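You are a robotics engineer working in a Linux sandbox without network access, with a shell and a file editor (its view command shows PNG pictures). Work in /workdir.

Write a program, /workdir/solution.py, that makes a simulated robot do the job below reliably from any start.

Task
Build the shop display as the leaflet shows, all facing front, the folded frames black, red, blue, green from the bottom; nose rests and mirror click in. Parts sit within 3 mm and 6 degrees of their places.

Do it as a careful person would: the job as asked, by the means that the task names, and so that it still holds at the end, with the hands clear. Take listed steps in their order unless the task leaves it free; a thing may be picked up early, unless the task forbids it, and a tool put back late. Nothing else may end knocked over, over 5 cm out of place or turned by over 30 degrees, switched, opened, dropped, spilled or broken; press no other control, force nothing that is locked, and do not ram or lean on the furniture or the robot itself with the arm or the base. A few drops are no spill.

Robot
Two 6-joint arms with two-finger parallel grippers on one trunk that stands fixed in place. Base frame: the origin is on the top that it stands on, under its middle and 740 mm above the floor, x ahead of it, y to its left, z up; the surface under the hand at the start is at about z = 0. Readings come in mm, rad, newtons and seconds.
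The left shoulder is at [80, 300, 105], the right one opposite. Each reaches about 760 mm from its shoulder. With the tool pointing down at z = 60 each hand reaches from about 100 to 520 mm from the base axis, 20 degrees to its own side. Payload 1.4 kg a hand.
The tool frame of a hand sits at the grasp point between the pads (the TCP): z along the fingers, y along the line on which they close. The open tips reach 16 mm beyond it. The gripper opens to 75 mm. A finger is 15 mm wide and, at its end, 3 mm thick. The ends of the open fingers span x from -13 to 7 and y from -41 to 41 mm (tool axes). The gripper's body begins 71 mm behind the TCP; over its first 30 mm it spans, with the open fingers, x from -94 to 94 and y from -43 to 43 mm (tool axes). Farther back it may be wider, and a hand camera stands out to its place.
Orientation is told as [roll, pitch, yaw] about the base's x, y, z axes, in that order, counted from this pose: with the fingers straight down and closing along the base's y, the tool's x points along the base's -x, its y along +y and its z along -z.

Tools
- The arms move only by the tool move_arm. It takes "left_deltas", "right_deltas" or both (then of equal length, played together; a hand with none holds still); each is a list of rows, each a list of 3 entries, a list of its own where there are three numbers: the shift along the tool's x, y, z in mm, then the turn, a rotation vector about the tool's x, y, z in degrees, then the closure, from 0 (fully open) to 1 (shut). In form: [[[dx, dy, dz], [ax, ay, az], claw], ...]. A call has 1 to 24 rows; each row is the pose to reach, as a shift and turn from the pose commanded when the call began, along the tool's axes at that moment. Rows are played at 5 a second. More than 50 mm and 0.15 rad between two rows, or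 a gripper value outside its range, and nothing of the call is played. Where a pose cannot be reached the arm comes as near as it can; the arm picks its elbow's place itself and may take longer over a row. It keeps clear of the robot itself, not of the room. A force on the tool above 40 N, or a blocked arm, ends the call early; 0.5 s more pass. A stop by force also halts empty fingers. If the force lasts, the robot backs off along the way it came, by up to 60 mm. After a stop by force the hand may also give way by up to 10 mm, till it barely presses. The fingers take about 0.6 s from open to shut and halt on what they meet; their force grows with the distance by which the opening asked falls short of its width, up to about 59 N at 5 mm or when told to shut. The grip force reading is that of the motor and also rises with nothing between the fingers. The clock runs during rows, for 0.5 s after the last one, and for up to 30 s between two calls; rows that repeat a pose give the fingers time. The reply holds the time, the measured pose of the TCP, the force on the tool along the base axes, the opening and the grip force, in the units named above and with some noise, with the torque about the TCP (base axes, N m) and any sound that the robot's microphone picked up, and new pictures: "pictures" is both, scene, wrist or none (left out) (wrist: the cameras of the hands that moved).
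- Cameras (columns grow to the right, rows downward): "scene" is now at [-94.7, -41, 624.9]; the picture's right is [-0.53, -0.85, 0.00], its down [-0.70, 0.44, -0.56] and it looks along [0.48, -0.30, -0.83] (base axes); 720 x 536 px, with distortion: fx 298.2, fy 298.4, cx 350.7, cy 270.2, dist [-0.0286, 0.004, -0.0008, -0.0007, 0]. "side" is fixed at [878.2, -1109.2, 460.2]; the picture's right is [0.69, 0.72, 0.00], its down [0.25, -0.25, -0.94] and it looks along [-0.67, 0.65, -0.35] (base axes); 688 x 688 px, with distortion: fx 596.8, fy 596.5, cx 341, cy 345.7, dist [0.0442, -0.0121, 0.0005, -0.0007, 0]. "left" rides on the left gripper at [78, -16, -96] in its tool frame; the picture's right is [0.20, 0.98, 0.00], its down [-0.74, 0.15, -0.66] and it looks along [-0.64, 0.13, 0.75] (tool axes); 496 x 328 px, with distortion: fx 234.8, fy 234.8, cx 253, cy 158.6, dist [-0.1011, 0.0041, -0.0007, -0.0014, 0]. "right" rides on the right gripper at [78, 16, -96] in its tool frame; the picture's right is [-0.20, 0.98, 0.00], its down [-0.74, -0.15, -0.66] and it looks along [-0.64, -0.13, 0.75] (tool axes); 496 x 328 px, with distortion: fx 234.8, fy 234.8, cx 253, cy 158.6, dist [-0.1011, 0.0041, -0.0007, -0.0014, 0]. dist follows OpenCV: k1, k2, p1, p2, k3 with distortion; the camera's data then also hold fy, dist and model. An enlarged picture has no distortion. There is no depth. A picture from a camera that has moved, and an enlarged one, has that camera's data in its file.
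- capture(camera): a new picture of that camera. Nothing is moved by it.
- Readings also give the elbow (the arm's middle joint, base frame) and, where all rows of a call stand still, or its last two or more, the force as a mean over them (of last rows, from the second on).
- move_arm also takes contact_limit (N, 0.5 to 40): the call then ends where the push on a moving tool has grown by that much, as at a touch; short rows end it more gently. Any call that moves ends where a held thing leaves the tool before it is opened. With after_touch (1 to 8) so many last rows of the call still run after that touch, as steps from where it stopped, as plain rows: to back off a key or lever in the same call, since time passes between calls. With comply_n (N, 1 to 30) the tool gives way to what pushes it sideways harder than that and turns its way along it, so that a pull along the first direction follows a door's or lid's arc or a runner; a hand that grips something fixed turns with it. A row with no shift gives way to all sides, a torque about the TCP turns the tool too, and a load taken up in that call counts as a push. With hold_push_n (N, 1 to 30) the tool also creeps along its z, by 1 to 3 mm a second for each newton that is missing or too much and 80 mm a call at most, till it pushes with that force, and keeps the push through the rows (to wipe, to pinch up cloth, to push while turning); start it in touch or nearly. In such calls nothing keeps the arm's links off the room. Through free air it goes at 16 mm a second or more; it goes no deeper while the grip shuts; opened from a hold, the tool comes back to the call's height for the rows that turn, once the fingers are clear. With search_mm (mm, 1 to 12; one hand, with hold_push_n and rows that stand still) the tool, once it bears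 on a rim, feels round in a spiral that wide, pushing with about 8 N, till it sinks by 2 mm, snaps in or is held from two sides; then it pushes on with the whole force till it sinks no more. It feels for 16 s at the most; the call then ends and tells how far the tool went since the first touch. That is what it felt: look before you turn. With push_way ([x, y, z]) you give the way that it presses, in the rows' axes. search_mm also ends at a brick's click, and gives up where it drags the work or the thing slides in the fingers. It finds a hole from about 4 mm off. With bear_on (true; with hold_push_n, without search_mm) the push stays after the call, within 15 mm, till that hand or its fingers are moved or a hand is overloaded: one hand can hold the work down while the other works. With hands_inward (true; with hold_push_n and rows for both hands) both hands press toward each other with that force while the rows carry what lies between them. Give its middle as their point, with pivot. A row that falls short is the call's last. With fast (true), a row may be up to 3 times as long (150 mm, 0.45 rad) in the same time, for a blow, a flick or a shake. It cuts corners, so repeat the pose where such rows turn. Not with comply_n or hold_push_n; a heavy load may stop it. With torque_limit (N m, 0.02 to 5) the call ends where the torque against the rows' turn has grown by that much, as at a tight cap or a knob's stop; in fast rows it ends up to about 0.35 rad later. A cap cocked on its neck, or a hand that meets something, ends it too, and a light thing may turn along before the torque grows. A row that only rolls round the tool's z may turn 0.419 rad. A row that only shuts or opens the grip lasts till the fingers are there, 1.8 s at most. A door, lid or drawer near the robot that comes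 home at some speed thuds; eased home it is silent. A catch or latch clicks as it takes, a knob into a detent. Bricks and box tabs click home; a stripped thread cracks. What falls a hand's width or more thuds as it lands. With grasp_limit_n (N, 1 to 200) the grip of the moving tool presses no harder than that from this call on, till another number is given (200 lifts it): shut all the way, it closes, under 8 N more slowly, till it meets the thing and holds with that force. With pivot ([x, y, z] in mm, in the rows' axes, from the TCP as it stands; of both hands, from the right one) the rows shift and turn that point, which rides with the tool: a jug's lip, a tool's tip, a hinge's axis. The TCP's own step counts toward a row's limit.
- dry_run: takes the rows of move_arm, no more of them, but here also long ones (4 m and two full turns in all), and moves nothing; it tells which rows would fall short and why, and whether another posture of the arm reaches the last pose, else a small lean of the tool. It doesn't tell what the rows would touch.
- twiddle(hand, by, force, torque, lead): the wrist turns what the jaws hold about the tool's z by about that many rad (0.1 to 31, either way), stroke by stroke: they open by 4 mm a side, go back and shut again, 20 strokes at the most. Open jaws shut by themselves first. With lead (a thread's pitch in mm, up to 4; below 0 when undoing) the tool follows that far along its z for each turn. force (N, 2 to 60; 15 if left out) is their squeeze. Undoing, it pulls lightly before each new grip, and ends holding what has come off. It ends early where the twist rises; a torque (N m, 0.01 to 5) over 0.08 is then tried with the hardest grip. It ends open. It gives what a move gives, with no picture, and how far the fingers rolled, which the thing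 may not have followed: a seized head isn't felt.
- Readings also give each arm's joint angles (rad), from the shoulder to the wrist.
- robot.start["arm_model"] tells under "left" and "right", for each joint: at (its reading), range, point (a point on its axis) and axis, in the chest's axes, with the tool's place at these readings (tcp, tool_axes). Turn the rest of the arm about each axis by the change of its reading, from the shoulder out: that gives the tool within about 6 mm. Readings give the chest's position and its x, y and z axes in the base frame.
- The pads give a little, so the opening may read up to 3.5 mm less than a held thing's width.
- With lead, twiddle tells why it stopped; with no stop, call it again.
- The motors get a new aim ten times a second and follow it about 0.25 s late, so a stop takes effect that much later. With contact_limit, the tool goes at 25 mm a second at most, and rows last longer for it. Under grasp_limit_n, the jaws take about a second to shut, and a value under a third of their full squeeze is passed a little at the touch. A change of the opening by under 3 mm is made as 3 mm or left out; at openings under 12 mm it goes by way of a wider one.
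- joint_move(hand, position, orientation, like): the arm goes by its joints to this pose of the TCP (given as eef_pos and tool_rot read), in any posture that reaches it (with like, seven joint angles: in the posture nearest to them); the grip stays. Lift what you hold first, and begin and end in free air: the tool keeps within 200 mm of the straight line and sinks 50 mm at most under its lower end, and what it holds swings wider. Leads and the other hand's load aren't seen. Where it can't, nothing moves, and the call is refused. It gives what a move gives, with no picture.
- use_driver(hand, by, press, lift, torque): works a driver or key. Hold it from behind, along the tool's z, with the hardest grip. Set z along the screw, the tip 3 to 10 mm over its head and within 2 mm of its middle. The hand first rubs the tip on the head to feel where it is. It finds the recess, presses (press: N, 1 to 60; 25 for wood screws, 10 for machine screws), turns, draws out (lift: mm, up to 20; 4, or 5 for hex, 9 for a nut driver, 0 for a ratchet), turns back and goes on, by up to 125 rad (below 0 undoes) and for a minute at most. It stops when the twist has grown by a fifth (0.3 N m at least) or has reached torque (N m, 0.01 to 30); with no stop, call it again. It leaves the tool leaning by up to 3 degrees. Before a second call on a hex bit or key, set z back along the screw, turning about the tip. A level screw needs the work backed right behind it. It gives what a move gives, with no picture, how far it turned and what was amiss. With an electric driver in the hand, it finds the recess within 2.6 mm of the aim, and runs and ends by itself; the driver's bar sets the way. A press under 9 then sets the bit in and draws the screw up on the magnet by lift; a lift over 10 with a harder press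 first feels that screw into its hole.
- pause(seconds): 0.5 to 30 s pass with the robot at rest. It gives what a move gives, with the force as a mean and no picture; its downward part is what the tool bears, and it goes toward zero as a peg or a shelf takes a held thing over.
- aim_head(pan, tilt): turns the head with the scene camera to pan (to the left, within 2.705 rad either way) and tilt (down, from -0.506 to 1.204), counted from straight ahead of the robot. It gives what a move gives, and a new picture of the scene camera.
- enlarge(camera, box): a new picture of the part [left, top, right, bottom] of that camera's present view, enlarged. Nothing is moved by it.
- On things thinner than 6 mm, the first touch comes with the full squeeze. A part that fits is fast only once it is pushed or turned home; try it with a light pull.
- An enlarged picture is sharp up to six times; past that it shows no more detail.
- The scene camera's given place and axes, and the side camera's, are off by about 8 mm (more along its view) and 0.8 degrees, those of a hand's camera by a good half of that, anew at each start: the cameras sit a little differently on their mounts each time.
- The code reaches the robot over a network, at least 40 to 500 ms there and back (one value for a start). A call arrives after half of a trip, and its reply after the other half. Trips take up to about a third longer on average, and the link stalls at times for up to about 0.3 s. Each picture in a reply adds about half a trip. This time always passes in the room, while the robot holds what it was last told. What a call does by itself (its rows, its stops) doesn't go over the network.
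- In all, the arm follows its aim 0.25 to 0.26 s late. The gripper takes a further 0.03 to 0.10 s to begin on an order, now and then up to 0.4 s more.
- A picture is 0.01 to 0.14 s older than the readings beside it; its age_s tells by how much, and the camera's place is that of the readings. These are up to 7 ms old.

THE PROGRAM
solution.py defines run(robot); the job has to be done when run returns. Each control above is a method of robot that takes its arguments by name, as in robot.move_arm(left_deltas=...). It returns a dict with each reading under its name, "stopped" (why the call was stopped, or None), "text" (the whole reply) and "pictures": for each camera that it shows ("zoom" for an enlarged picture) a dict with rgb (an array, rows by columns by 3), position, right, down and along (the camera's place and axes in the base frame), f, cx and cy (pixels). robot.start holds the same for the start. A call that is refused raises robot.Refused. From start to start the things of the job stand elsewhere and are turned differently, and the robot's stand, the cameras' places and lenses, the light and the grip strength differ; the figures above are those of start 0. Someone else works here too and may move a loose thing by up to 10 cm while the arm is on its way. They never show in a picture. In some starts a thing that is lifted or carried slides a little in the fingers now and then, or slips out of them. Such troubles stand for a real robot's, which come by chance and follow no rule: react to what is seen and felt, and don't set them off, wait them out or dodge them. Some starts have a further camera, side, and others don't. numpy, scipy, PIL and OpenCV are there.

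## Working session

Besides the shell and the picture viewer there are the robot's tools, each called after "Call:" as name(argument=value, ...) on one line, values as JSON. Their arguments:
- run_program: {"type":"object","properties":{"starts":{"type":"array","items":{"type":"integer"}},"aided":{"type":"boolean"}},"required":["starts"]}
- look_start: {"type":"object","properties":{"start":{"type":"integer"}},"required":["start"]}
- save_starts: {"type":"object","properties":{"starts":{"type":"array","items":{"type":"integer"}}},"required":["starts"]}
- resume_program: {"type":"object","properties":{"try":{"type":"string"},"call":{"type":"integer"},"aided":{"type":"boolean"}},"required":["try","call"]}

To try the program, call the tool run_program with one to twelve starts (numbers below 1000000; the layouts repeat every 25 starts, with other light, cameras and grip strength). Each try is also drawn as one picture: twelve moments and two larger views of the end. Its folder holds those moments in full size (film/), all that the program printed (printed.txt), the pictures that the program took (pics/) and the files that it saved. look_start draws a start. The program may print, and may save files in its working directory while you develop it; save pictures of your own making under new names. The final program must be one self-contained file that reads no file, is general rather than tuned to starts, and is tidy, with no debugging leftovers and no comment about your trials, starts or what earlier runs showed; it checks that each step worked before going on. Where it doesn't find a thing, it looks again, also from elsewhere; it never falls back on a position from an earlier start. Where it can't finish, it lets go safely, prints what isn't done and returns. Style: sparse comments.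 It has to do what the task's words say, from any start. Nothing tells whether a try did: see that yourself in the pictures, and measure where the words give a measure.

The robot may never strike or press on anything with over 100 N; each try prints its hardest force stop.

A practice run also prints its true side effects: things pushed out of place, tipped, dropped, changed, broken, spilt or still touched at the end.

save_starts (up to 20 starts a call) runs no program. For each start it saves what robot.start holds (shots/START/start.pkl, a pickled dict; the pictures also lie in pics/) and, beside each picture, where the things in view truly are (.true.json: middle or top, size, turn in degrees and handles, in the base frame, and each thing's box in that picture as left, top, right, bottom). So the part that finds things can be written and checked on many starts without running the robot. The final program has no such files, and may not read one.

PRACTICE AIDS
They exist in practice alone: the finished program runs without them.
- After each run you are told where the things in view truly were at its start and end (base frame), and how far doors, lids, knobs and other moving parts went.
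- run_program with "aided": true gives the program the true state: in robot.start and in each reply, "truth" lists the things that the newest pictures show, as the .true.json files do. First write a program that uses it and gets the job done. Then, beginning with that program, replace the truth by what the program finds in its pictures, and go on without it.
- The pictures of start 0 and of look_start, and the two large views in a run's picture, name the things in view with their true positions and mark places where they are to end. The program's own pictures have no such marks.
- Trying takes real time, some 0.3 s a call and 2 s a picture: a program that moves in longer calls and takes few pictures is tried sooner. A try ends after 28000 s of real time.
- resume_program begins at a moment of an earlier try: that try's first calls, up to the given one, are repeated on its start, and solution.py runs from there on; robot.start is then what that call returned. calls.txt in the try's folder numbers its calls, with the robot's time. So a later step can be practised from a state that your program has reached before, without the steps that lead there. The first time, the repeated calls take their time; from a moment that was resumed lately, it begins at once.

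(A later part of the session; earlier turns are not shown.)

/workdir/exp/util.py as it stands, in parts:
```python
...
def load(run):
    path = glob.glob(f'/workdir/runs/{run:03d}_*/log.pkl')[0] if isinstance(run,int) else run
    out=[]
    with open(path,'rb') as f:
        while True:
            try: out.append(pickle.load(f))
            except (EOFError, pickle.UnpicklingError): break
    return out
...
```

```bash
cd /workdir/exp; cat t2.py; python3 t2.py; python3 k3.py | tail -12; cat > s1.py <<'E'
from util import *
L=load(6)
st=L[0]['r']
for e in L:
    if e['name']=='press':
        r=e['kw']['reply']; print(e['kw']['cmd'][:3,3],r['left_eef_pos'],r['left_tool_rot'],r['left_wrist_force'],r.get('left_mean force'),r['stopped'])
print([e for e in L if e['name']=='move_arm'][3]['r']['text'])
E
python3 s1.py
```

```text
import sys; sys.path.insert(0,'/workdir/src')
from a_kin import *
import pickle
np.set_printoptions(precision=1, suppress=True, linewidth=200)
d=pickle.load(open('/workdir/shots/0/start.pkl','rb'))
c=Chain(d['arm_model']['right'],np.array(d['chest position']))
L=pickle.load(open('/workdir/runs/003_start0/log.pkl','rb'))
q0=L[-1][0]
for i,(q,r) in enumerate(L):
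    j=i//18
    T=pose(r['right_eef_pos'],Rotation.from_euler('xyz',r['right_tool_rot']).as_matrix()@DOWN)
    qm=np.array(r['right_joint angles'])[MOVING]
    qi,_=c.ik(T,qm)
    if i%18==0: print('joint',j, 'fk gap',gap(c.fk(qm),T)*[1,1,1,1e3,1e3,1e3], (qi-qm)*1e3)
    print('%5.0f:%5.0f'%((q-q0)[j]*1e3,(qm-q0)[j]*1e3),end=' ')
    if i%18==17: print()
    if i%18 in(6,14,16): print('[',(qm-q)*1e3, r['right_wrist_force'],']')
joint 0 fk gap [ 0.3 -0.2  0.1  0.2 -1.4 -1.9] [-1.  -0.2 -0.4 -0.9 -0.2  0.9]
   10:    9    20:   14    30:   26    40:   33    42:   38    44:   38    50:   42 [ [-7.9  5.2 -5.3 -0.5 -8.7  9.2] [0.0, 0.7, 0.3] ]
   45:   44    40:   40    35:   38    30:   37    25:   30    20:   28    10:   17     0:    7 [ [ 7.1  4.2 -5.3 -0.5 -6.7  5.2] [0.2, 0.2, 0.7] ]
  -10:   -3   -20:  -12 [ [ 8.1  4.2 -5.3 -0.5 -6.7  5.2] [0.8, 0.4, -0.7] ]
    0:   -5 
joint 1 fk gap [-0.  -0.2 -0.1  0.3  0.6 -2.9] [-1.3  0.5 -0.1  0.2 -0.3  1.6]
   10:    4    20:    5    30:    5    40:   19    42:   19    44:   23    50:   28 [ [ -2.9 -21.8  -3.3  -1.5  -6.7   5.2] [-0.7, 0.5, 0.3] ]
   45:   30    40:   30    35:   30    30:   30    25:   30    20:   30    10:   28     0:   18 [ [-1.9 18.2 -3.3 -1.5 -6.7  5.2] [2.3, 0.5, 1.4] ]
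  -10:    9   -20:   -5 [ [-1.9 15.2 -2.3 -1.5 -6.7  5.2] [3.6, 0.3, 0.4] ]
    0:   -5 
joint 2 fk gap [ 0.3  0.2  0.1  1.2 -1.4  0.1] [ 0.   0.1 -0.8 -0.6 -1.2 -0.1]
   10:    4    20:    5    30:   23    40:   26    42:   33    44:   37    50:   39 [ [  0.1  -4.8 -11.3  -0.5  -3.7   5.2] [0.7, -0.9, 1.2] ]
   45:   39    40:   39    35:   39    30:   39    25:   39    20:   39    10:   26     0:   19 [ [-1.9 -2.8 18.7 -0.5 -4.7  5.2] [-1.9, 0.3, -1.8] ]
  -10:   16   -20:   -0 [ [ 0.1 -2.8 19.7 -1.5 -3.7  5.2] [-2.1, 0.2, -2.2] ]
    0:   -0 
joint 3 fk gap [ 0.   0.4  0.5  0.2 -0.4  0.1] [ 1.1 -0.1 -1.8  1.6 -0.2  1. ]
  -10:   -3   -20:  -14   -30:  -15   -40:  -26   -42:  -28   -44:  -28   -50:  -38 [ [ 0.1 -2.8 -0.3 11.5 -4.7  5.2] [-0.2, 0.3, -0.3] ]
  -45:  -40   -40:  -40   -35:  -40   -30:  -38   -25:  -38   -20:  -33   -10:  -22     0:  -15 [ [  0.1  -2.8  -0.3 -15.5  -3.7   5.2] [1.2, -0.9, 0.9] ]
   10:   -7    20:    6 [ [  0.1  -2.8  -0.3 -14.5  -3.7   5.2] [-0.2, 0.2, -0.7] ]
    0:    4 
joint 4 fk gap [ 0.2  0.1  0.4  0.3 -2.4  0.1] [ 0.2 -1.2 -0.6 -0.6 -0.3  0.1]
   10:   -2    20:    9    30:   19    40:   29    42:   31    44:   33    50:   36 [ [ -2.9  -2.8  -0.3   3.5 -13.7   3.2] [0.8, 0.1, -0.1] ]
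   45:   36    40:   35    35:   35    30:   33    25:   33    20:   29    10:   19     0:   10 [ [-1.9 -2.8  1.7  3.5 10.3  3.2] [-0.6, 0.4, 0.0] ]
  -10:    0   -20:  -11 [ [ 0.1 -2.8  1.7  3.5  9.3  3.2] [-0.8, 0.6, 0.0] ]
    0:   -7 
joint 5 fk gap [ 0.7  0.3  0.1  0.3 -0.4  0.1] [ 0.9  2.5 -3.3  0.4 -0.3  0.8]
   10:    3    20:   14    30:   21    40:   26    42:   28    44:   30    50:   38 [ [ -1.9  -2.8   1.7   1.5  -4.7 -11.8] [0.6, -0.7, 1.0] ]
   45:   38    40:   37    35:   37    30:   37    25:   37    20:   24    10:   21     0:   10 [ [-2.9 -2.8  3.7  1.5 -4.7 10.2] [0.7, -0.7, 0.6] ]
  -10:    2   -20:   -9 [ [ 0.1 -2.8  3.7  1.5 -4.7 11.2] [0.6, -0.4, 0.2] ]
    0:   -7 
joints 0 [ -9.02  15.75 -12.03  13.48 -39.68 -43.92] [ 2.28 -3.13 -0.67  0.15 -0.11 -0.37] [ 1.14 -1.31 -2.65 -0.28 -1.08 -0.08] [0. 0. 0. 0. 0. 0.] 
     rms [0.55 0.36 0.47 0.17 0.14 0.17]
joints 1 [ -8.66  12.87 -13.17   9.73 -38.08 -43.52] [ 2.25 -4.4   0.72  0.15 -0.1  -0.36] [ 1.68 -1.08 -0.21 -0.19 -1.16 -0.08] [ 0.    0.44  1.03 12.49 28.05  0.29] 
     rms [0.53 0.36 0.35 0.13 0.12 0.13]
cam 0 [ -8.92  15.37 -10.42  11.93 -39.58 -43.46] [ 2.23 -4.17 -0.56  0.17 -0.06 -0.33] [ 2.01 -1.6  -1.66 -0.34 -1.08 -0.08] [0. 0. 0. 0. 0. 0.] 
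     rms [0.53 0.38 0.45 0.15 0.13 0.17]
cam 1 [ -8.6   12.85 -11.23   8.43 -38.17 -43.12] [ 2.2  -5.33  0.72  0.17 -0.05 -0.32] [ 2.5  -1.39  0.6  -0.26 -1.15 -0.08] [-0.    0.39  0.9  11.64 25.39  0.24] 
     rms [0.52 0.39 0.34 0.12 0.12 0.13]
eef 0 [ -8.61  15.2  -11.22  12.87 -39.53 -43.1 ] [ 2.3  -3.28 -0.4   0.15 -0.08 -0.35] [ 1.09 -1.53 -2.3  -0.3  -1.06 -0.08] [0. 0. 0. 0. 0. 0.] 
     rms [0.57 0.32 0.45 0.17 0.15 0.18]
eef 1 [ -8.2   11.95 -13.12   9.06 -37.82 -42.65] [ 2.27 -4.54  1.    0.15 -0.07 -0.34] [ 1.65 -1.29  0.15 -0.2  -1.14 -0.07] [-0.    0.48  1.22 12.29 28.21  0.24] 
     rms [0.56 0.3  0.34 0.12 0.13 0.14]
[330. 300.  15.] [333.2, 298.8, 21.2] [-0.005, -0.016, 0.002] [0.2, -0.4, 2.0] [0.0, -0.41, 1.42] None
[330. 300.  10.] [333.7, 298.8, 16.7] [-0.005, -0.016, 0.002] [-1.0, 0.1, 1.1] [0.14, -0.24, 1.17] None
[330. 300.   5.] [333.5, 298.6, 15.9] [-0.005, -0.016, 0.002] [1.2, -0.2, 8.7] [0.95, -0.46, 7.22] None
[330. 300.  -5.] [333.4, 298.5, 15.7] [-0.005, -0.016, 0.002] [1.5, 0.0, 14.9] [1.55, -0.28, 14.92] None
[330. 300. -15.] [333.5, 298.8, 15.5] [-0.005, -0.016, 0.002] [0.4, -0.5, 22.8] [0.41, -0.17, 22.54] None
[330. 300. -25.] [331.7, 298.7, 14.5] [-0.005, -0.014, 0.0] [-0.1, -0.6, 28.8] [-0.41, 0.15, 28.54] None
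[330. 300.  -5.] [333.7, 298.8, 15.7] [-0.005, -0.021, 0.002] [-0.7, -0.2, 16.1] [-0.31, -0.24, 16.23] None
[330. 300.  25.] [326.0, 298.4, 20.5] [-0.006, 0.016, 0.002] [-1.6, -0.5, -1.2] [-1.41, 0.31, -1.14] None
[330. 380.  15.] [333.4, 376.7, 20.8] [-0.012, -0.423, 1.564] [0.7, -0.5, 1.9] [0.18, -0.59, 1.28] None
[330. 380.  10.] [333.3, 376.9, 16.5] [-0.016, -0.423, 1.566] [-0.3, -0.8, 2.0] [0.08, -0.24, 1.32] None
[330. 380.   5.] [333.6, 377.2, 11.9] [-0.012, -0.424, 1.566] [-0.2, -0.1, 4.5] [-0.05, -0.49, 2.35] None
[330. 380.  -5.] [335.4, 380.7, 3.8] [-0.021, -0.442, 1.571] [-0.8, 0.7, 2.8] [-0.01, 0.18, 2.94] None
[330. 380. -15.] [337.1, 384.5, -4.0] [-0.028, -0.461, 1.576] [0.0, 0.8, 4.2] [-0.18, 0.56, 4.49] None
[330. 380. -25.] [339.3, 388.0, -11.5] [-0.033, -0.475, 1.583] [-0.5, 1.7, 4.8] [-0.26, 0.98, 5.48] None
[330. 380.  -5.] [335.2, 386.4, -9.7] [-0.018, -0.466, 1.581] [0.4, 2.0, -2.1] [1.3, 1.9, -1.6] None
[330. 380.  25.] [324.3, 381.4, 17.1] [0.029, -0.44, 1.563] [-0.7, 0.8, -1.0] [-0.09, -0.46, -1.54] None
clock: 16.2
left_eef_pos: [300.4, 296.7, 120.7]
left_tool_rot: [-0.011, 0.007, 0.007]
left_wrist_force: [1.9, -0.4, 1.0]
left_mean force: [1.7, -0.38, 1.01]
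left_wrist_torque: [-0.07, 0.03, 0.02]
left_opening: 75.0
left_gripper_force: 0.1
left_joint angles: [0.005, 0.052, 0.0, 1.789, 1.306, 1.56, 0.012]
left_elbow: [94.0, 299.8, 368.9]
right_eef_pos: [228.9, -322.1, 73.5]
right_tool_rot: [0.005, 0.262, 0.0]
right_wrist_force: [0.9, 0.0, 0.4]
right_mean force: [0.28, 0.3, 0.89]
right_wrist_torque: [0.03, 0.0, 0.02]
right_opening: 0.0
right_gripper_force: 45.3
right_joint angles: [-0.089, 0.052, 0.0, 2.059, 1.292, 1.59, -0.086]
right_elbow: [94.0, -302.9, 369.1]
right joints allow a turn about the tool's z of: [2.269, -2.094]
chest position: [-0.0, 0.0, 104.9]
chest axes: [[1.0, 0.0, 0.0], [0.0, 1.0, 0.0], [0.0, 0.0, 1.0]]
head pan, tilt: [-0.56, 0.974]
```

View /workdir/tmp/m.png

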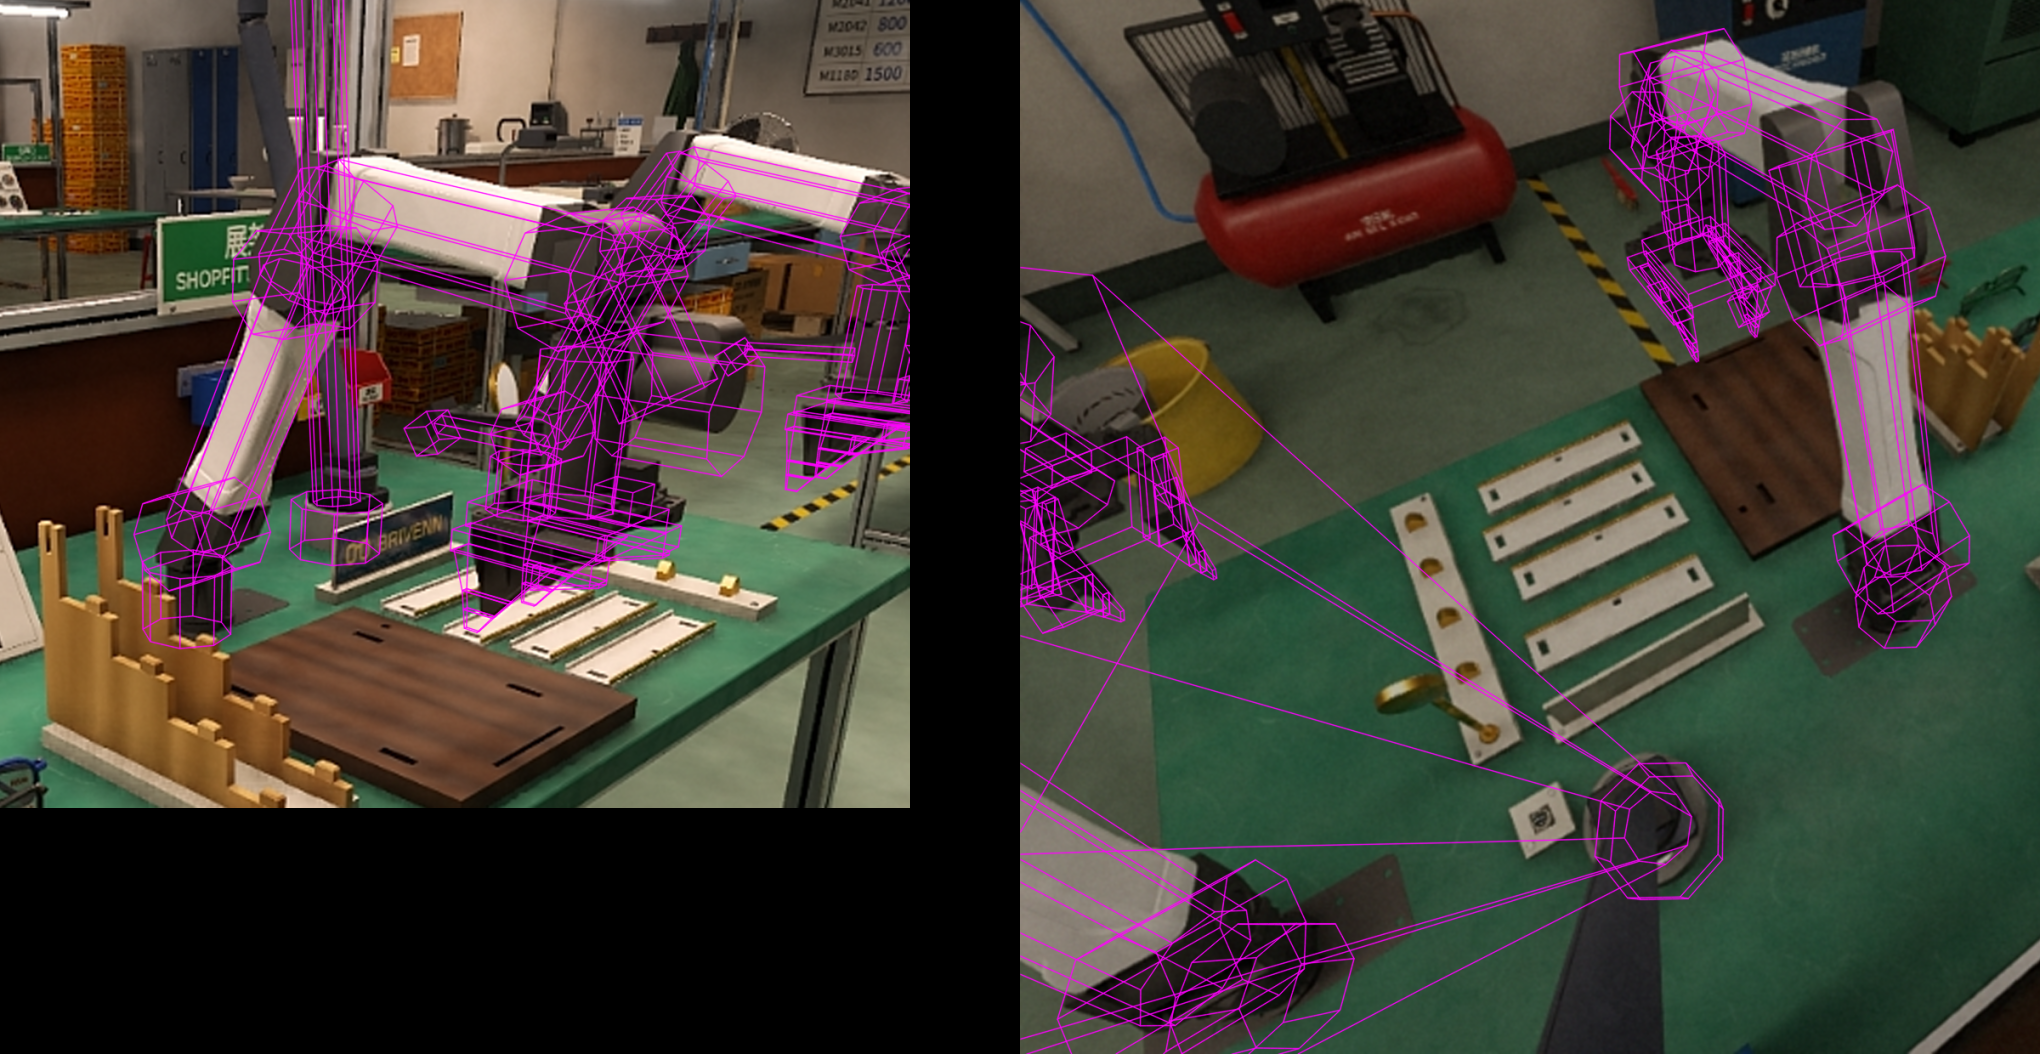

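```bash
cd /workdir; ls; ls src exp runs shots; cat src/a_kin.py
```

```text
exp
old
pics
runs
shots
solution.py
src
start0
tmp
exp:
F.json
G.json
ba.py
common.py
e1.py
e2.py
e3.py
e4.py
f1.py
f2.py
fr.py
g1.py
g2.py
g3.py
g4.py
g5.py
g6.pkl
g6.py
g7.pkl
g7.py
h1.py
k1.pkl
k1.py
k2.py
k3.py
lay.py
q1.py
q2.py
r1.py
r2.py
r3.py
r4.py
r5.py
s1.py
side6.pkl
t1.py
t2.py
util.py
v6.py
vis.py

runs:
002_start0
003_start0
004_start0
005_start0
006_start0

shots:
0
1
10
11
2
3
4
5
6
7
8
9

src:
a_kin.py
b_vision.py
c_parts.py
import math
import numpy as np
import cv2
from scipy.spatial.transform import Rotation

DOWN = np.diag([-1.0, 1.0, -1.0])
MOVING = [0, 1, 3, 4, 5, 6]
REFERENCE = np.array([0, 0, math.pi / 2, 0, math.pi / 2, 0])


def unit(v):
    v = np.asarray(v, float)
    return v / np.linalg.norm(v)


def rot(v):
    return cv2.Rodrigues(np.asarray(v, float).reshape(3))[0]


def rotvec(R):
    return Rotation.from_matrix(R).as_rotvec()


def rx(deg):
    return rot([math.radians(deg), 0, 0])


def ry(deg):
    return rot([0, math.radians(deg), 0])


def rz(deg):
    return rot([0, 0, math.radians(deg)])


def pose(p=(0, 0, 0), R=None):
    T = np.eye(4)
    T[:3, 3] = p
    if R is not None:
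        T[:3, :3] = R
    return T


def inv(T):
    return pose(-T[:3, :3].T @ T[:3, 3], T[:3, :3].T)


def apply(T, p):
    return np.asarray(p, float) @ T[:3, :3].T + T[:3, 3]


def ortho(R):
    u, _, v = np.linalg.svd(R)
    return u @ v


def gap(A, B):
    """Shift and turn that lead from pose A to pose B, in their common frame."""
    return np.r_[B[:3, 3] - A[:3, 3], rotvec(B[:3, :3] @ A[:3, :3].T)]


def nudge(T, d):
    return pose(T[:3, 3] + d[:3], rot(d[3:]) @ T[:3, :3])


def heading(T):
    return math.degrees(math.atan2(T[1, 0] - T[0, 1], T[0, 0] + T[1, 1]))


class Chain:
    """Kinematics of one arm."""

    def __init__(self, model, chest):
        self.at = np.array(model['at'])[MOVING]
        self.low, self.high = np.array(model['range'])[MOVING].T
        self.point = np.array(model['point'])[MOVING] + chest
        self.axis = np.array([unit(model['axis'][i]) for i in MOVING])
        self.tool = pose(np.array(model['tcp']) + chest, ortho(np.array(model['tool_axes']).T))

    def links(self, q):
        """How each link has moved from where it lies at the model's own readings."""
        T, links = np.eye(4), []
        for p, a, d in zip(self.point, self.axis, q - self.at):
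            R = rot(a * d)
            T = T @ pose(p - R @ p, R)
            links.append(T)
        return np.array(links)

    def frames(self, q):
        links = self.links(q)
        turn = links[:, :3, :3]
        return links[5] @ self.tool, np.einsum('jab,jb->ja', turn, self.point) + links[:, :3, 3], np.einsum('jab,jb->ja', turn, self.axis)

    def fk(self, q):
        return self.frames(q)[0]

    def jacobian(self, q):
        T, points, axes = self.frames(q)
        return T, np.vstack([np.cross(axes, T[:3, 3] - points).T, axes.T])

    def ik(self, goal, q, bounded=True):
        """Joint angles nearest to the goal, and the miss in mm (a degree counts as 3.5 mm)."""
        weight = np.array([1, 1, 1, 200, 200, 200.0])
        q = np.array(q, float)
        for _ in range(60):
            T, J = self.jacobian(q)
            e = gap(T, goal) * weight
            J = J * weight[:, None]
            step = np.linalg.solve(J.T @ J + 20 * np.eye(6), J.T @ e)
            if bounded:
                held = ((q <= self.low) & (step < 0)) | ((q >= self.high) & (step > 0))
                if held.any():
                    J[:, held] = 0
                    step = np.linalg.solve(J.T @ J + 20 * np.eye(6), J.T @ e)
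            size = np.abs(step).max()
            q = q + step * min(1, 0.3 / max(size, 1e-9))
            if bounded:
                q = np.clip(q, self.low, self.high)
            if size < 2e-6:
                break
        return q, float(np.linalg.norm(gap(self.fk(q), goal) * weight))

    def solve(self, goal):
        """Like ik, from an elbow-up posture that faces the goal."""
        wrist = apply(goal, [-44, 0, -170]) - self.point[0]
        turn = math.atan2(wrist[1], wrist[0]) * self.axis[0][2]
        q = np.array([turn, 0.4, 1.3, 1.0, 1.57, 0.0])
        T, _, axes = self.frames(q)
        q[5] = np.clip(rotvec(goal[:3, :3] @ T[:3, :3].T) @ axes[5], -2, 2)
        return self.ik(goal, q)

    def margin(self, q):
        return float(min((q - self.low).min(), (self.high - q).min()))
```

```bash
cd /workdir; cat src/b_vision.py
```

```text
# ---------------------------------------------------------------- solids and scenes

class Paint:
    """Rough colour of a material on level and on upright faces."""

    def __init__(self, top, side, creases=True, edges=True):
        self.top, self.side = np.array(top, float), np.array(side, float)
        self.creases, self.edges = creases, edges


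BENCH = Paint((55, 130, 95), (55, 130, 95))
WHITE = Paint((220, 218, 210), (135, 135, 125))
WALNUT = Paint((110, 72, 52), (35, 22, 15))
BEECH = Paint((220, 170, 90), (150, 103, 40))
BRASS = Paint((195, 150, 45), (160, 120, 35), creases=False)
FINGER = Paint((48, 48, 48), (42, 42, 42), creases=False)
UNKNOWN = Paint((0, 0, 0), (0, 0, 0), edges=False)


class Solid:
    """Convex body between two outlines with equally many corners."""

    def __init__(self, a, b, paint):
        a, b = np.array(a, float), np.array(b, float)
        n = len(a)
        a1, b1 = np.roll(a, -1, 0), np.roll(b, -1, 0)
        normals = np.vstack([np.cross(b1 - a, b - a1), np.cross(a - a[0], a1 - a[0]).sum(0),
                             np.cross(b - b[0], b1 - b[0]).sum(0)])
        normals /= np.linalg.norm(normals, axis=1, keepdims=True)
        on = np.vstack([(a + b + a1 + b1) / 4, a.mean(0), b.mean(0)])
        self.corners = np.vstack([a, b])
        self.centre = self.corners.mean(0)
        normals *= np.sign(((on - self.centre) * normals).sum(1))[:, None]
        self.normals, self.offsets = normals, (normals * on).sum(1)
        self.radius = np.linalg.norm(self.corners - self.centre, axis=1).max()
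        i = np.arange(n)
        self.edges = np.concatenate([np.stack(e, 1) for e in ((a, a1), (b, b1), (a, b))])
        self.sides = np.concatenate([np.c_[i, i * 0 + n], np.c_[i, i * 0 + n + 1], np.c_[i, i - 1] % n])
        self.paint = paint


def block(x0, x1, y0, y1, z0, z1, paint, inset0=0.0, inset1=0.0):
    def ring(z, d):
        return [(x0 + d, y0 + d, z), (x1 - d, y0 + d, z), (x1 - d, y1 - d, z), (x0 + d, y1 - d, z)]
    return Solid(ring(z0, inset0), ring(z1, inset1), paint)


def prism(outline, axis, lo, hi, paint):
    return Solid(np.insert(np.array(outline, float), axis, lo, 1), np.insert(np.array(outline, float), axis, hi, 1), paint)


def rod(p, q, radius, paint, n=12, up=(0.3, 0.5, 0.8)):
    """Prism from p to q; radius may be a pair (across, along up)."""
    p, q = np.array(p, float), np.array(q, float)
    u = unit(np.cross(q - p, up))
    v = unit(np.cross(u, q - p))
    a = (np.arange(n) + 0.5) * 2 * math.pi / n
    ru, rv = np.broadcast_to(radius, 2) / math.cos(math.pi / n)
    ring = np.outer(np.cos(a) * ru, u) + np.outer(np.sin(a) * rv, v)
    return Solid(p + ring, q + ring, paint)


def tube(points, radius, paint, up=(1, 0, 0), closed=False):
    """Six-sided bar through the points; radius is a pair (across, along up)."""
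    points = np.array(points, float)
    ends = np.pad(points, ((1, 1), (0, 0)), 'wrap' if closed else 'edge')
    a, rings = np.arange(6) * math.pi / 3, []
    for p, along in zip(points, ends[2:] - ends[:-2]):
        u = unit(np.cross(along, up))
        rings.append(p + np.outer(np.sin(a) * radius[0] / 0.866, u) + np.outer(np.cos(a) * radius[1], unit(np.cross(u, along))))
    return [Solid(a, b, paint) for a, b in zip(rings, rings[1:] + rings[:closed])]


def pierced(x0, x1, y0, y1, z0, z1, holes, paint):
    """Slab with holes (x0, x1, y0, y1) whose spans along y do not overlap unless they are equal."""
    solids, y = [], y0
    for span in sorted({h[2:] for h in holes}):
        solids.append(block(x0, x1, y, span[0], z0, z1, paint))
        x = x0
        for h in sorted(h for h in holes if h[2:] == span):
            solids.append(block(x, h[0], *span, z0, z1, paint))
            x = h[1]
        solids.append(block(x, x1, *span, z0, z1, paint))
        y = span[1]
    return solids + [block(x0, x1, y, y1, z0, z1, paint)]


class Shape:
    """Union of convex solids, packed for ray casting; a simpler hull may stand in for it in collision checks."""

    def __init__(self, solids, hull=None):
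        self.hull = Shape(hull) if hull else self
        most = max(len(s.normals) for s in solids)
        fill = [np.minimum(np.arange(most), len(s.normals) - 1) for s in solids]
        self.normals = np.array([s.normals[i] for s, i in zip(solids, fill)])
        self.offsets = np.array([s.offsets[i] for s, i in zip(solids, fill)])
        self.centres = np.array([s.centre for s in solids])
        self.radii = np.array([s.radius for s in solids])
        self.top = np.array([s.paint.top for s in solids])
        self.side = np.array([s.paint.side for s in solids])
        self.creases = np.array([s.paint.creases for s in solids])
        self.known = np.array([s.paint.edges for s in solids])
        self.edges = np.concatenate([s.edges for s in solids])
        self.edge_normals = np.concatenate([s.normals[s.sides] for s in solids])
        self.edge_known = np.concatenate([np.full(len(s.edges), s.paint.edges) for s in solids])
        self.corners = np.concatenate([s.corners for s in solids])
        self.low, self.high = self.corners.min(0), self.corners.max(0)
        self.middle, self.radius = (self.low + self.high) / 2, np.linalg.norm(self.high - self.low) / 2
        points = np.concatenate([np.linspace(a, b, int(np.linalg.norm(b - a) / 6) + 2) for a, b in self.edges])
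        self.points = points[np.unique(np.round(points / 2), axis=0, return_index=True)[1]]

    def cast(self, origin, rays):
        """Distance, solid and face normal of the first hit of each unit ray."""
        depth, solid, normal = np.full(len(rays), np.inf), np.zeros(len(rays), int), np.zeros((len(rays), 3))
        with np.errstate(divide='ignore', invalid='ignore'):
            a, b = (self.low - origin) / rays, (self.high - origin) / rays
            near = np.flatnonzero(np.maximum(np.minimum(a, b).max(1), 0) <= np.maximum(a, b).min(1))
            to = self.centres - origin
            along = rays[near] @ to.T
            i, s = np.nonzero(((to ** 2).sum(1) - along ** 2 < self.radii ** 2) & (along > -self.radii))
            i = near[i]
            slope = np.einsum('pmk,pk->pm', self.normals[s], rays[i])
            t = (self.offsets - self.normals @ origin)[s] / slope
        enter = np.where(slope < 0, t, -np.inf)
        face = enter.argmax(1)
        first = enter[np.arange(len(i)), face]
        hit = np.flatnonzero((first > 1) & (first <= np.where(slope >= 0, t, np.inf).min(1)))
        hit = hit[np.argsort(-first[hit])]
        depth[i[hit]], solid[i[hit]], normal[i[hit]] = first[hit], s[hit], self.normals[s[hit], face[hit]]
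        return depth, solid, normal

    def clearance(self, points, most):
        """Lower bound of the least distance from the points to the shape, negative inside."""
        points = points[((points > self.low - most) & (points < self.high + most)).all(1)]
        planes = points @ self.normals.reshape(-1, 3).T - self.offsets.ravel()
        return planes.reshape(len(points), *self.offsets.shape).max(2).min(initial=most)


def distance(these, those, most):
    """Least distance, up to most, between two lists of (shape, pose); the bench counts among those."""
    least = min([most] + [(a.hull.corners @ A[2, :3]).min() + A[2, 3] for a, A in these])
    middles = [np.array([apply(T, s.middle) for s, T in group]).reshape(-1, 3) for group in (these, those)]
    radii = [np.array([s.radius for s, _ in group]) for group in (these, those)]
    near = np.linalg.norm(middles[0][:, None] - middles[1], axis=2) < radii[0][:, None] + radii[1] + most
    for i, j in zip(*np.nonzero(near)):
        a, b, T = these[i][0].hull, those[j][0].hull, inv(those[j][1]) @ these[i][1]
        corners = apply(T, a.corners)
        if (corners.min(0) < b.high + least).all() and (corners.max(0) > b.low - least).all():
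            least = min(least, b.clearance(apply(T, a.points), most), a.clearance(apply(inv(T), b.points), most))
        if least <= 0:
            break
    return least


def spread(shift, turn):
    """Covariance of a pose from its deviations in mm and degrees."""
    return np.diag(np.r_[np.broadcast_to(shift, 3), np.radians(np.broadcast_to(turn, 3))] ** 2)


def step_of(A, B):
    """Shift and turn from pose A to pose B in A's axes."""
    D = inv(A) @ B
    return np.r_[D[:3, 3], rotvec(D[:3, :3])]


def moved(T, d):
    return T @ pose(d[:3], rot(d[3:]))


class Node:
    """A rigid thing with an uncertain pose relative to its parent."""

    def __init__(self, name, shape=None, T=None, parent=None, cov=None):
        self.name, self.shape = name, shape
        self.T, self.parent, self.cov = np.eye(4) if T is None else T, parent, cov

    def world(self):
        return self.T if self.parent is None else self.parent.world() @ self.T

    def line(self):
        return [self] + (self.parent.line() if self.parent else [])

    def attach(self, parent, cov=None):
        W = self.world()
        self.parent, self.T = parent, W if parent is None else inv(parent.world()) @ W
        if cov is not None:
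            self.cov = cov


def trace(bodies, origin, rays):
    """What each ray meets first: distance, body (-1 for the bench), expected colour, and what is known of it."""
    with np.errstate(divide='ignore'):
        depth = np.where(rays[:, 2] < 0, -origin[2] / rays[:, 2], 1e4) + 3
    which, colour = np.full(len(rays), -1), np.tile(BENCH.top, (len(rays), 1))
    known, creases = np.ones(len(rays), bool), np.ones(len(rays), bool)
    for k, body in enumerate(bodies):
        W, shape = body.world(), body.shape
        d, solid, normal = shape.cast(apply(inv(W), origin), rays @ W[:3, :3])
        i = np.flatnonzero(d < depth)
        s = solid[i]
        lit = np.clip(normal[i] @ W[2, :3], -0.3, 1)[:, None]
        depth[i], which[i], known[i], creases[i] = d[i], k, shape.known[s], shape.creases[s]
        colour[i] = shape.side[s] + lit * (shape.top[s] - shape.side[s])
    return depth, which, colour, known, creases


# ---------------------------------------------------------------- pictures and pose fitting

def camera_pose(picture):
    return pose(picture['position'], ortho(np.array([picture['right'], picture['down'], picture['along']]).T))


class View:
    """A picture together with the node of the camera that took it."""

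    def __init__(self, picture, camera):
        self.camera = camera
        self.rgb = picture['rgb']
        self.smooth = cv2.GaussianBlur(self.rgb.astype(np.float32), (0, 0), 0.8)
        self.size = np.array(self.rgb.shape[1::-1])
        self.f = np.array([picture['f'], picture.get('fy', picture['f'])])
        self.centre = np.array([picture['cx'], picture['cy']]) - PIXEL_MIDDLE
        self.dist = np.array(picture.get('dist', np.zeros(5)), float)

    def project(self, points):
        """Pixel positions and depths of points in the base frame."""
        p = apply(inv(self.camera.world()), points)
        z = np.maximum(p[..., 2], 1.0)
        x, y = p[..., 0] / z, p[..., 1] / z
        k1, k2, p1, p2, _ = self.dist
        r2 = np.minimum(x * x + y * y, 3.5)
        s = 1 + k1 * r2 + k2 * r2 * r2
        uv = np.stack([x * s + 2 * p1 * x * y + p2 * (r2 + 2 * x * x), y * s + p1 * (r2 + 2 * y * y) + 2 * p2 * x * y], -1)
        return uv * self.f + self.centre, p[..., 2]

    def rays(self, uv):
        goal = (uv - self.centre) / self.f
        p = goal.copy()
        k1, k2, p1, p2, _ = self.dist
        for _ in range(12 if self.dist.any() else 0):
            x, y = p.T
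            r2 = np.minimum(x * x + y * y, 3.5)
            drift = np.c_[2 * p1 * x * y + p2 * (r2 + 2 * x * x), p1 * (r2 + 2 * y * y) + 2 * p2 * x * y]
            p = (goal - drift) / (1 + k1 * r2 + k2 * r2 * r2)[:, None]
        d = np.c_[p, np.ones(len(p))] @ self.camera.world()[:3, :3].T
        return d / np.linalg.norm(d, axis=1, keepdims=True)

    def inside(self, points, margin=3):
        uv, z = self.project(points)
        return (z > 15) & (uv > margin).all(-1) & (uv < self.size - 1 - margin).all(-1)

    def read(self, uv, image=None):
        uv = uv.astype(np.float32)
        return cv2.remap(self.smooth if image is None else image, uv[..., 0], uv[..., 1], cv2.INTER_LINEAR,
                         borderMode=cv2.BORDER_REPLICATE)


PIXEL_MIDDLE = 0.5


def tone(rgb):
    return np.log(rgb + 30.0)


class Marks:
    """Points on the edges of one body that a view should show, with the colours expected beside them."""

    def __init__(self, view, body, bodies, spacing):
        self.view, self.body = view, body
        W, shape, eye = body.world(), body.shape, view.camera.world()[:3, 3]
        facing = np.einsum('ejk,ek->ej', shape.edge_normals, apply(inv(W), eye) - shape.edges.mean(1))
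        edge = np.flatnonzero((facing.max(1) > 0) & shape.edge_known)
        ends, z = view.project(apply(W, shape.edges[edge]))
        length = np.linalg.norm(ends[:, 1] - ends[:, 0], axis=1)
        count = np.where((z.max(1) > 15) & (length > 2.5), np.clip(np.round(length / spacing), 1, 250), 0).astype(int)
        share = (np.arange(count.sum()) - np.repeat(np.cumsum(count) - count, count) + 0.5) / np.repeat(count, count)
        self.edge, self.share = np.repeat(edge, count), share
        self.keep(view.inside(apply(W, self.local())))
        points = apply(W, self.local())
        along = np.diff(shape.edges[self.edge], axis=1)[:, 0] @ W[:3, :3].T
        self.uv, z = view.project(points)
        tangent = view.project(points + 0.1 * along / np.linalg.norm(along, axis=1, keepdims=True))[0] - self.uv
        self.normal = tangent[:, ::-1] * [1, -1] / np.maximum(np.linalg.norm(tangent, axis=1, keepdims=True), 1e-9)
        self.scale = z / view.f[0]
        n = len(points)
        rays = view.rays(np.concatenate([self.uv + k * self.normal for k in (-0.02, 0.02, -2, 2, -5, 5)]))
        depth, which, colour, known, creases = (v.reshape(6, n, *v.shape[1:]) for v in trace(bodies, eye, rays))
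        own = which == bodies.index(body)
        touches = own[:2] & (np.abs(depth[:2] - np.linalg.norm(points - eye, axis=1)) < 0.6)
        sheer = np.linalg.norm(tone(colour[1]) - tone(colour[0]), axis=1)
        self.contrast = tone(colour[3]) - tone(colour[2])
        self.change = colour[3] - colour[2]
        steady = np.linalg.norm(tone(colour[2:4]) - tone(colour[:2]), axis=2).max(0) < 0.5 * sheer
        soft = own[:2].all(0) & ~creases[:2].any(0)
        self.keep(touches.any(0) & (sheer > 0.22) & steady & known.all(0) & ~soft)

    def keep(self, mask):
        for name in ('edge', 'share', 'uv', 'normal', 'scale', 'contrast', 'change'):
            if hasattr(self, name):
                setattr(self, name, getattr(self, name)[mask])

    def local(self, shape=None):
        ends = (shape or self.body.shape).edges[self.edge]
        return ends[:, 0] + self.share[:, None] * (ends[:, 1] - ends[:, 0])

    def offsets(self, shape=None):
        """How far each mark has moved across its edge since it was laid, in pixels."""
        return ((self.view.project(apply(self.body.world(), self.local(shape)))[0] - self.uv) * self.normal).sum(1)

    def jacobian(self, free):
        points = apply(self.body.world(), self.local())
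        uv = self.view.project(points)[0]
        g = np.stack([((self.view.project(points + 0.01 * e)[0] - uv) * self.normal).sum(1) / 0.01 for e in np.eye(3)], 1)
        J = np.zeros((len(points), 6 * len(free)))
        for k, node in enumerate(free):
            sign = (node in self.body.line()) - (node in self.view.camera.line())
            if sign:
                W = node.world()
                J[:, 6 * k:6 * k + 6] = sign * np.c_[g @ W[:3, :3], np.cross(points - W[:3, 3], g) @ W[:3, :3]]
        return J

    def scan(self, reach):
        """How well the picture bears out each mark at every offset, and the best-placed offset near each."""
        s = np.arange(-reach - 2, reach + 3)
        line = self.uv[:, None] + s[None, :, None] * self.normal[:, None]
        tangent = (self.normal[:, ::-1] * [1, -1])[:, None]
        profile = sum(self.view.read(line + k * tangent) for k in (-1.5, 0, 1.5)) / 3
        seen = tone(profile[:, 4:]) - tone(profile[:, :-4])
        want = np.linalg.norm(self.contrast, axis=1, keepdims=True)
        part = np.einsum('nsc,nc->ns', seen, self.contrast) / want
        match = np.clip(part / np.maximum(np.linalg.norm(seen, axis=2), 1e-6), 0, 1)
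        quality = np.clip((part - 0.04) / (0.35 * want), 0, 1) * match ** 3
        slope = np.einsum('nsc,nc->ns', profile[:, 2:] - profile[:, :-2], self.change)
        before, here, after = slope[:, :-2], slope[:, 1:-1], slope[:, 2:]
        peak = (here >= before) & (here > after) & (here > 0) & ((line[:, 2:-2] > 1) & (line[:, 2:-2] < self.view.size - 2)).all(2)
        fine = np.clip(0.5 * (before - after) / np.minimum(before - 2 * here + after, -1e-6), -0.5, 0.5)
        return quality * peak, s[2:-2] + fine * peak


class Fit:
    """Moves the free nodes, within their uncertainty, till the edges of the bodies match the views."""

    def __init__(self, views, bodies, shown, free):
        self.views, self.bodies, self.shown, self.free = views, bodies, shown, free
        self.start = [node.T.copy() for node in free]
        self.prior = np.zeros((6 * len(free), 6 * len(free)))
        for k, node in enumerate(free):
            self.prior[6 * k:6 * k + 6, 6 * k:6 * k + 6] = np.linalg.inv(node.cov)
        self.cov = np.linalg.inv(self.prior)
        self.marks, self.support, self.score = [], {}, 0.0

    def drift(self):
        return np.concatenate([step_of(T, node.T) for T, node in zip(self.start, self.free)])

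    def shift(self, x):
        for k, node in enumerate(self.free):
            node.T = moved(node.T, x[6 * k:6 * k + 6])

    def undo(self):
        for T, node in zip(self.start, self.free):
            node.T = T.copy()

    def lay(self, spacing, views=None):
        marks = (Marks(v, b, self.bodies, spacing) for v in views or self.views for b in self.shown
                 if v.project(apply(b.world(), b.shape.corners))[1].max() > 15)
        self.marks = [m for m in marks if len(m.edge)]
        return sum(len(m.edge) for m in self.marks) > 5

    def search(self, views=None, tries=1500):
        """Stochastic search of the whole uncertainty for the pose that most edges bear out."""
        if not self.lay(9, views):
            return
        J = np.vstack([m.jacobian(self.free) for m in self.marks])
        width = np.sqrt(np.einsum('ni,ij,nj->n', J, self.cov, J))
        reach = int(np.clip(3 * np.percentile(width, 90), 6, 90))
        quality = np.vstack([m.scan(reach)[0] for m in self.marks]).astype(np.float32)
        rng = np.random.default_rng(len(J))
        pick = rng.permutation(len(J))[:500]
        J, quality, width = J[pick], quality[pick], np.median(width)
        root, drift, s = np.linalg.cholesky(self.cov), self.drift(), np.arange(-reach, reach + 1)
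        size, best = 1.0, np.zeros((1, len(drift)))
        blur = max(width / 4, 1.2)
        while True:
            field = quality.copy()
            for k in range(1, int(2.5 * blur) + 1):
                near = np.float32(math.exp(-0.5 * (k / blur) ** 2))
                field[:, k:] = np.maximum(field[:, k:], near * quality[:, :-k])
                field[:, :-k] = np.maximum(field[:, :-k], near * quality[:, k:])
            for _ in range(2):
                x = best[rng.integers(len(best), size=tries)] + size * rng.standard_normal((tries, len(drift))) @ root.T
                x[:len(best)] = best
                at = np.clip(np.rint(x @ J.T).astype(np.int32) + reach, 0, len(s) - 1)
                score = field[np.arange(len(J)), at].sum(1) - 0.5 * np.einsum('ti,ti->t', (x + drift) @ self.prior, x + drift)
                best = x[np.argsort(-score)[:tries // 40]]
                size *= 0.7
            if blur <= 1.2:
                break
            blur = max(blur * 0.6, 1.2)
        self.shift(best[0])

    def refine(self, reach=8, spacing=7, views=None):
        """Robust least squares on the nearest fitting edges."""
        self.support, self.score = {}, 0.0
        if not self.lay(spacing, views):
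            return
        quality, where = (np.vstack(v) for v in zip(*[m.scan(reach) for m in self.marks]))
        J = np.vstack([m.jacobian(self.free) for m in self.marks])
        drift, x = self.drift(), np.zeros(J.shape[1])
        for blur in np.geomspace(reach / 2, 0.8, 9):
            miss = where - (J @ x)[:, None]
            like = quality / (1 + (miss / blur) ** 2) ** 2
            at = np.arange(len(J)), like.argmax(1)
            weight = like[at] / max(blur, 1.2) ** 2
            info = J.T @ (J * weight[:, None]) + self.prior
            x = np.linalg.solve(info, J.T @ (weight * where[at]) - self.prior @ drift)
        self.shift(x)
        self.cov = np.linalg.inv(info)
        good = (quality[at] > 0.25) & (np.abs(where[at] - J @ x) < 1.3)
        self.score = float(like[at].sum())
        first = 0
        for m in self.marks:
            span = slice(first, first + len(m.edge))
            m.good, m.found, m.weight = good[span], where[at][span], weight[span]
            met, laid = self.support.get(m.body, (0, 0))
            self.support[m.body] = met + int(m.good.sum()), laid + len(m.good)
            first = span.stop

    def share(self, *bodies):
        """Share of the expected edge points of these bodies (or of all) that were found."""
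        met, laid = np.sum([self.support.get(b, (0, 0)) for b in bodies or self.shown], 0)
        return met / max(laid, 12)

    def own_cov(self, node):
        k = 6 * self.free.index(node)
        return self.cov[k:k + 6, k:k + 6]
```

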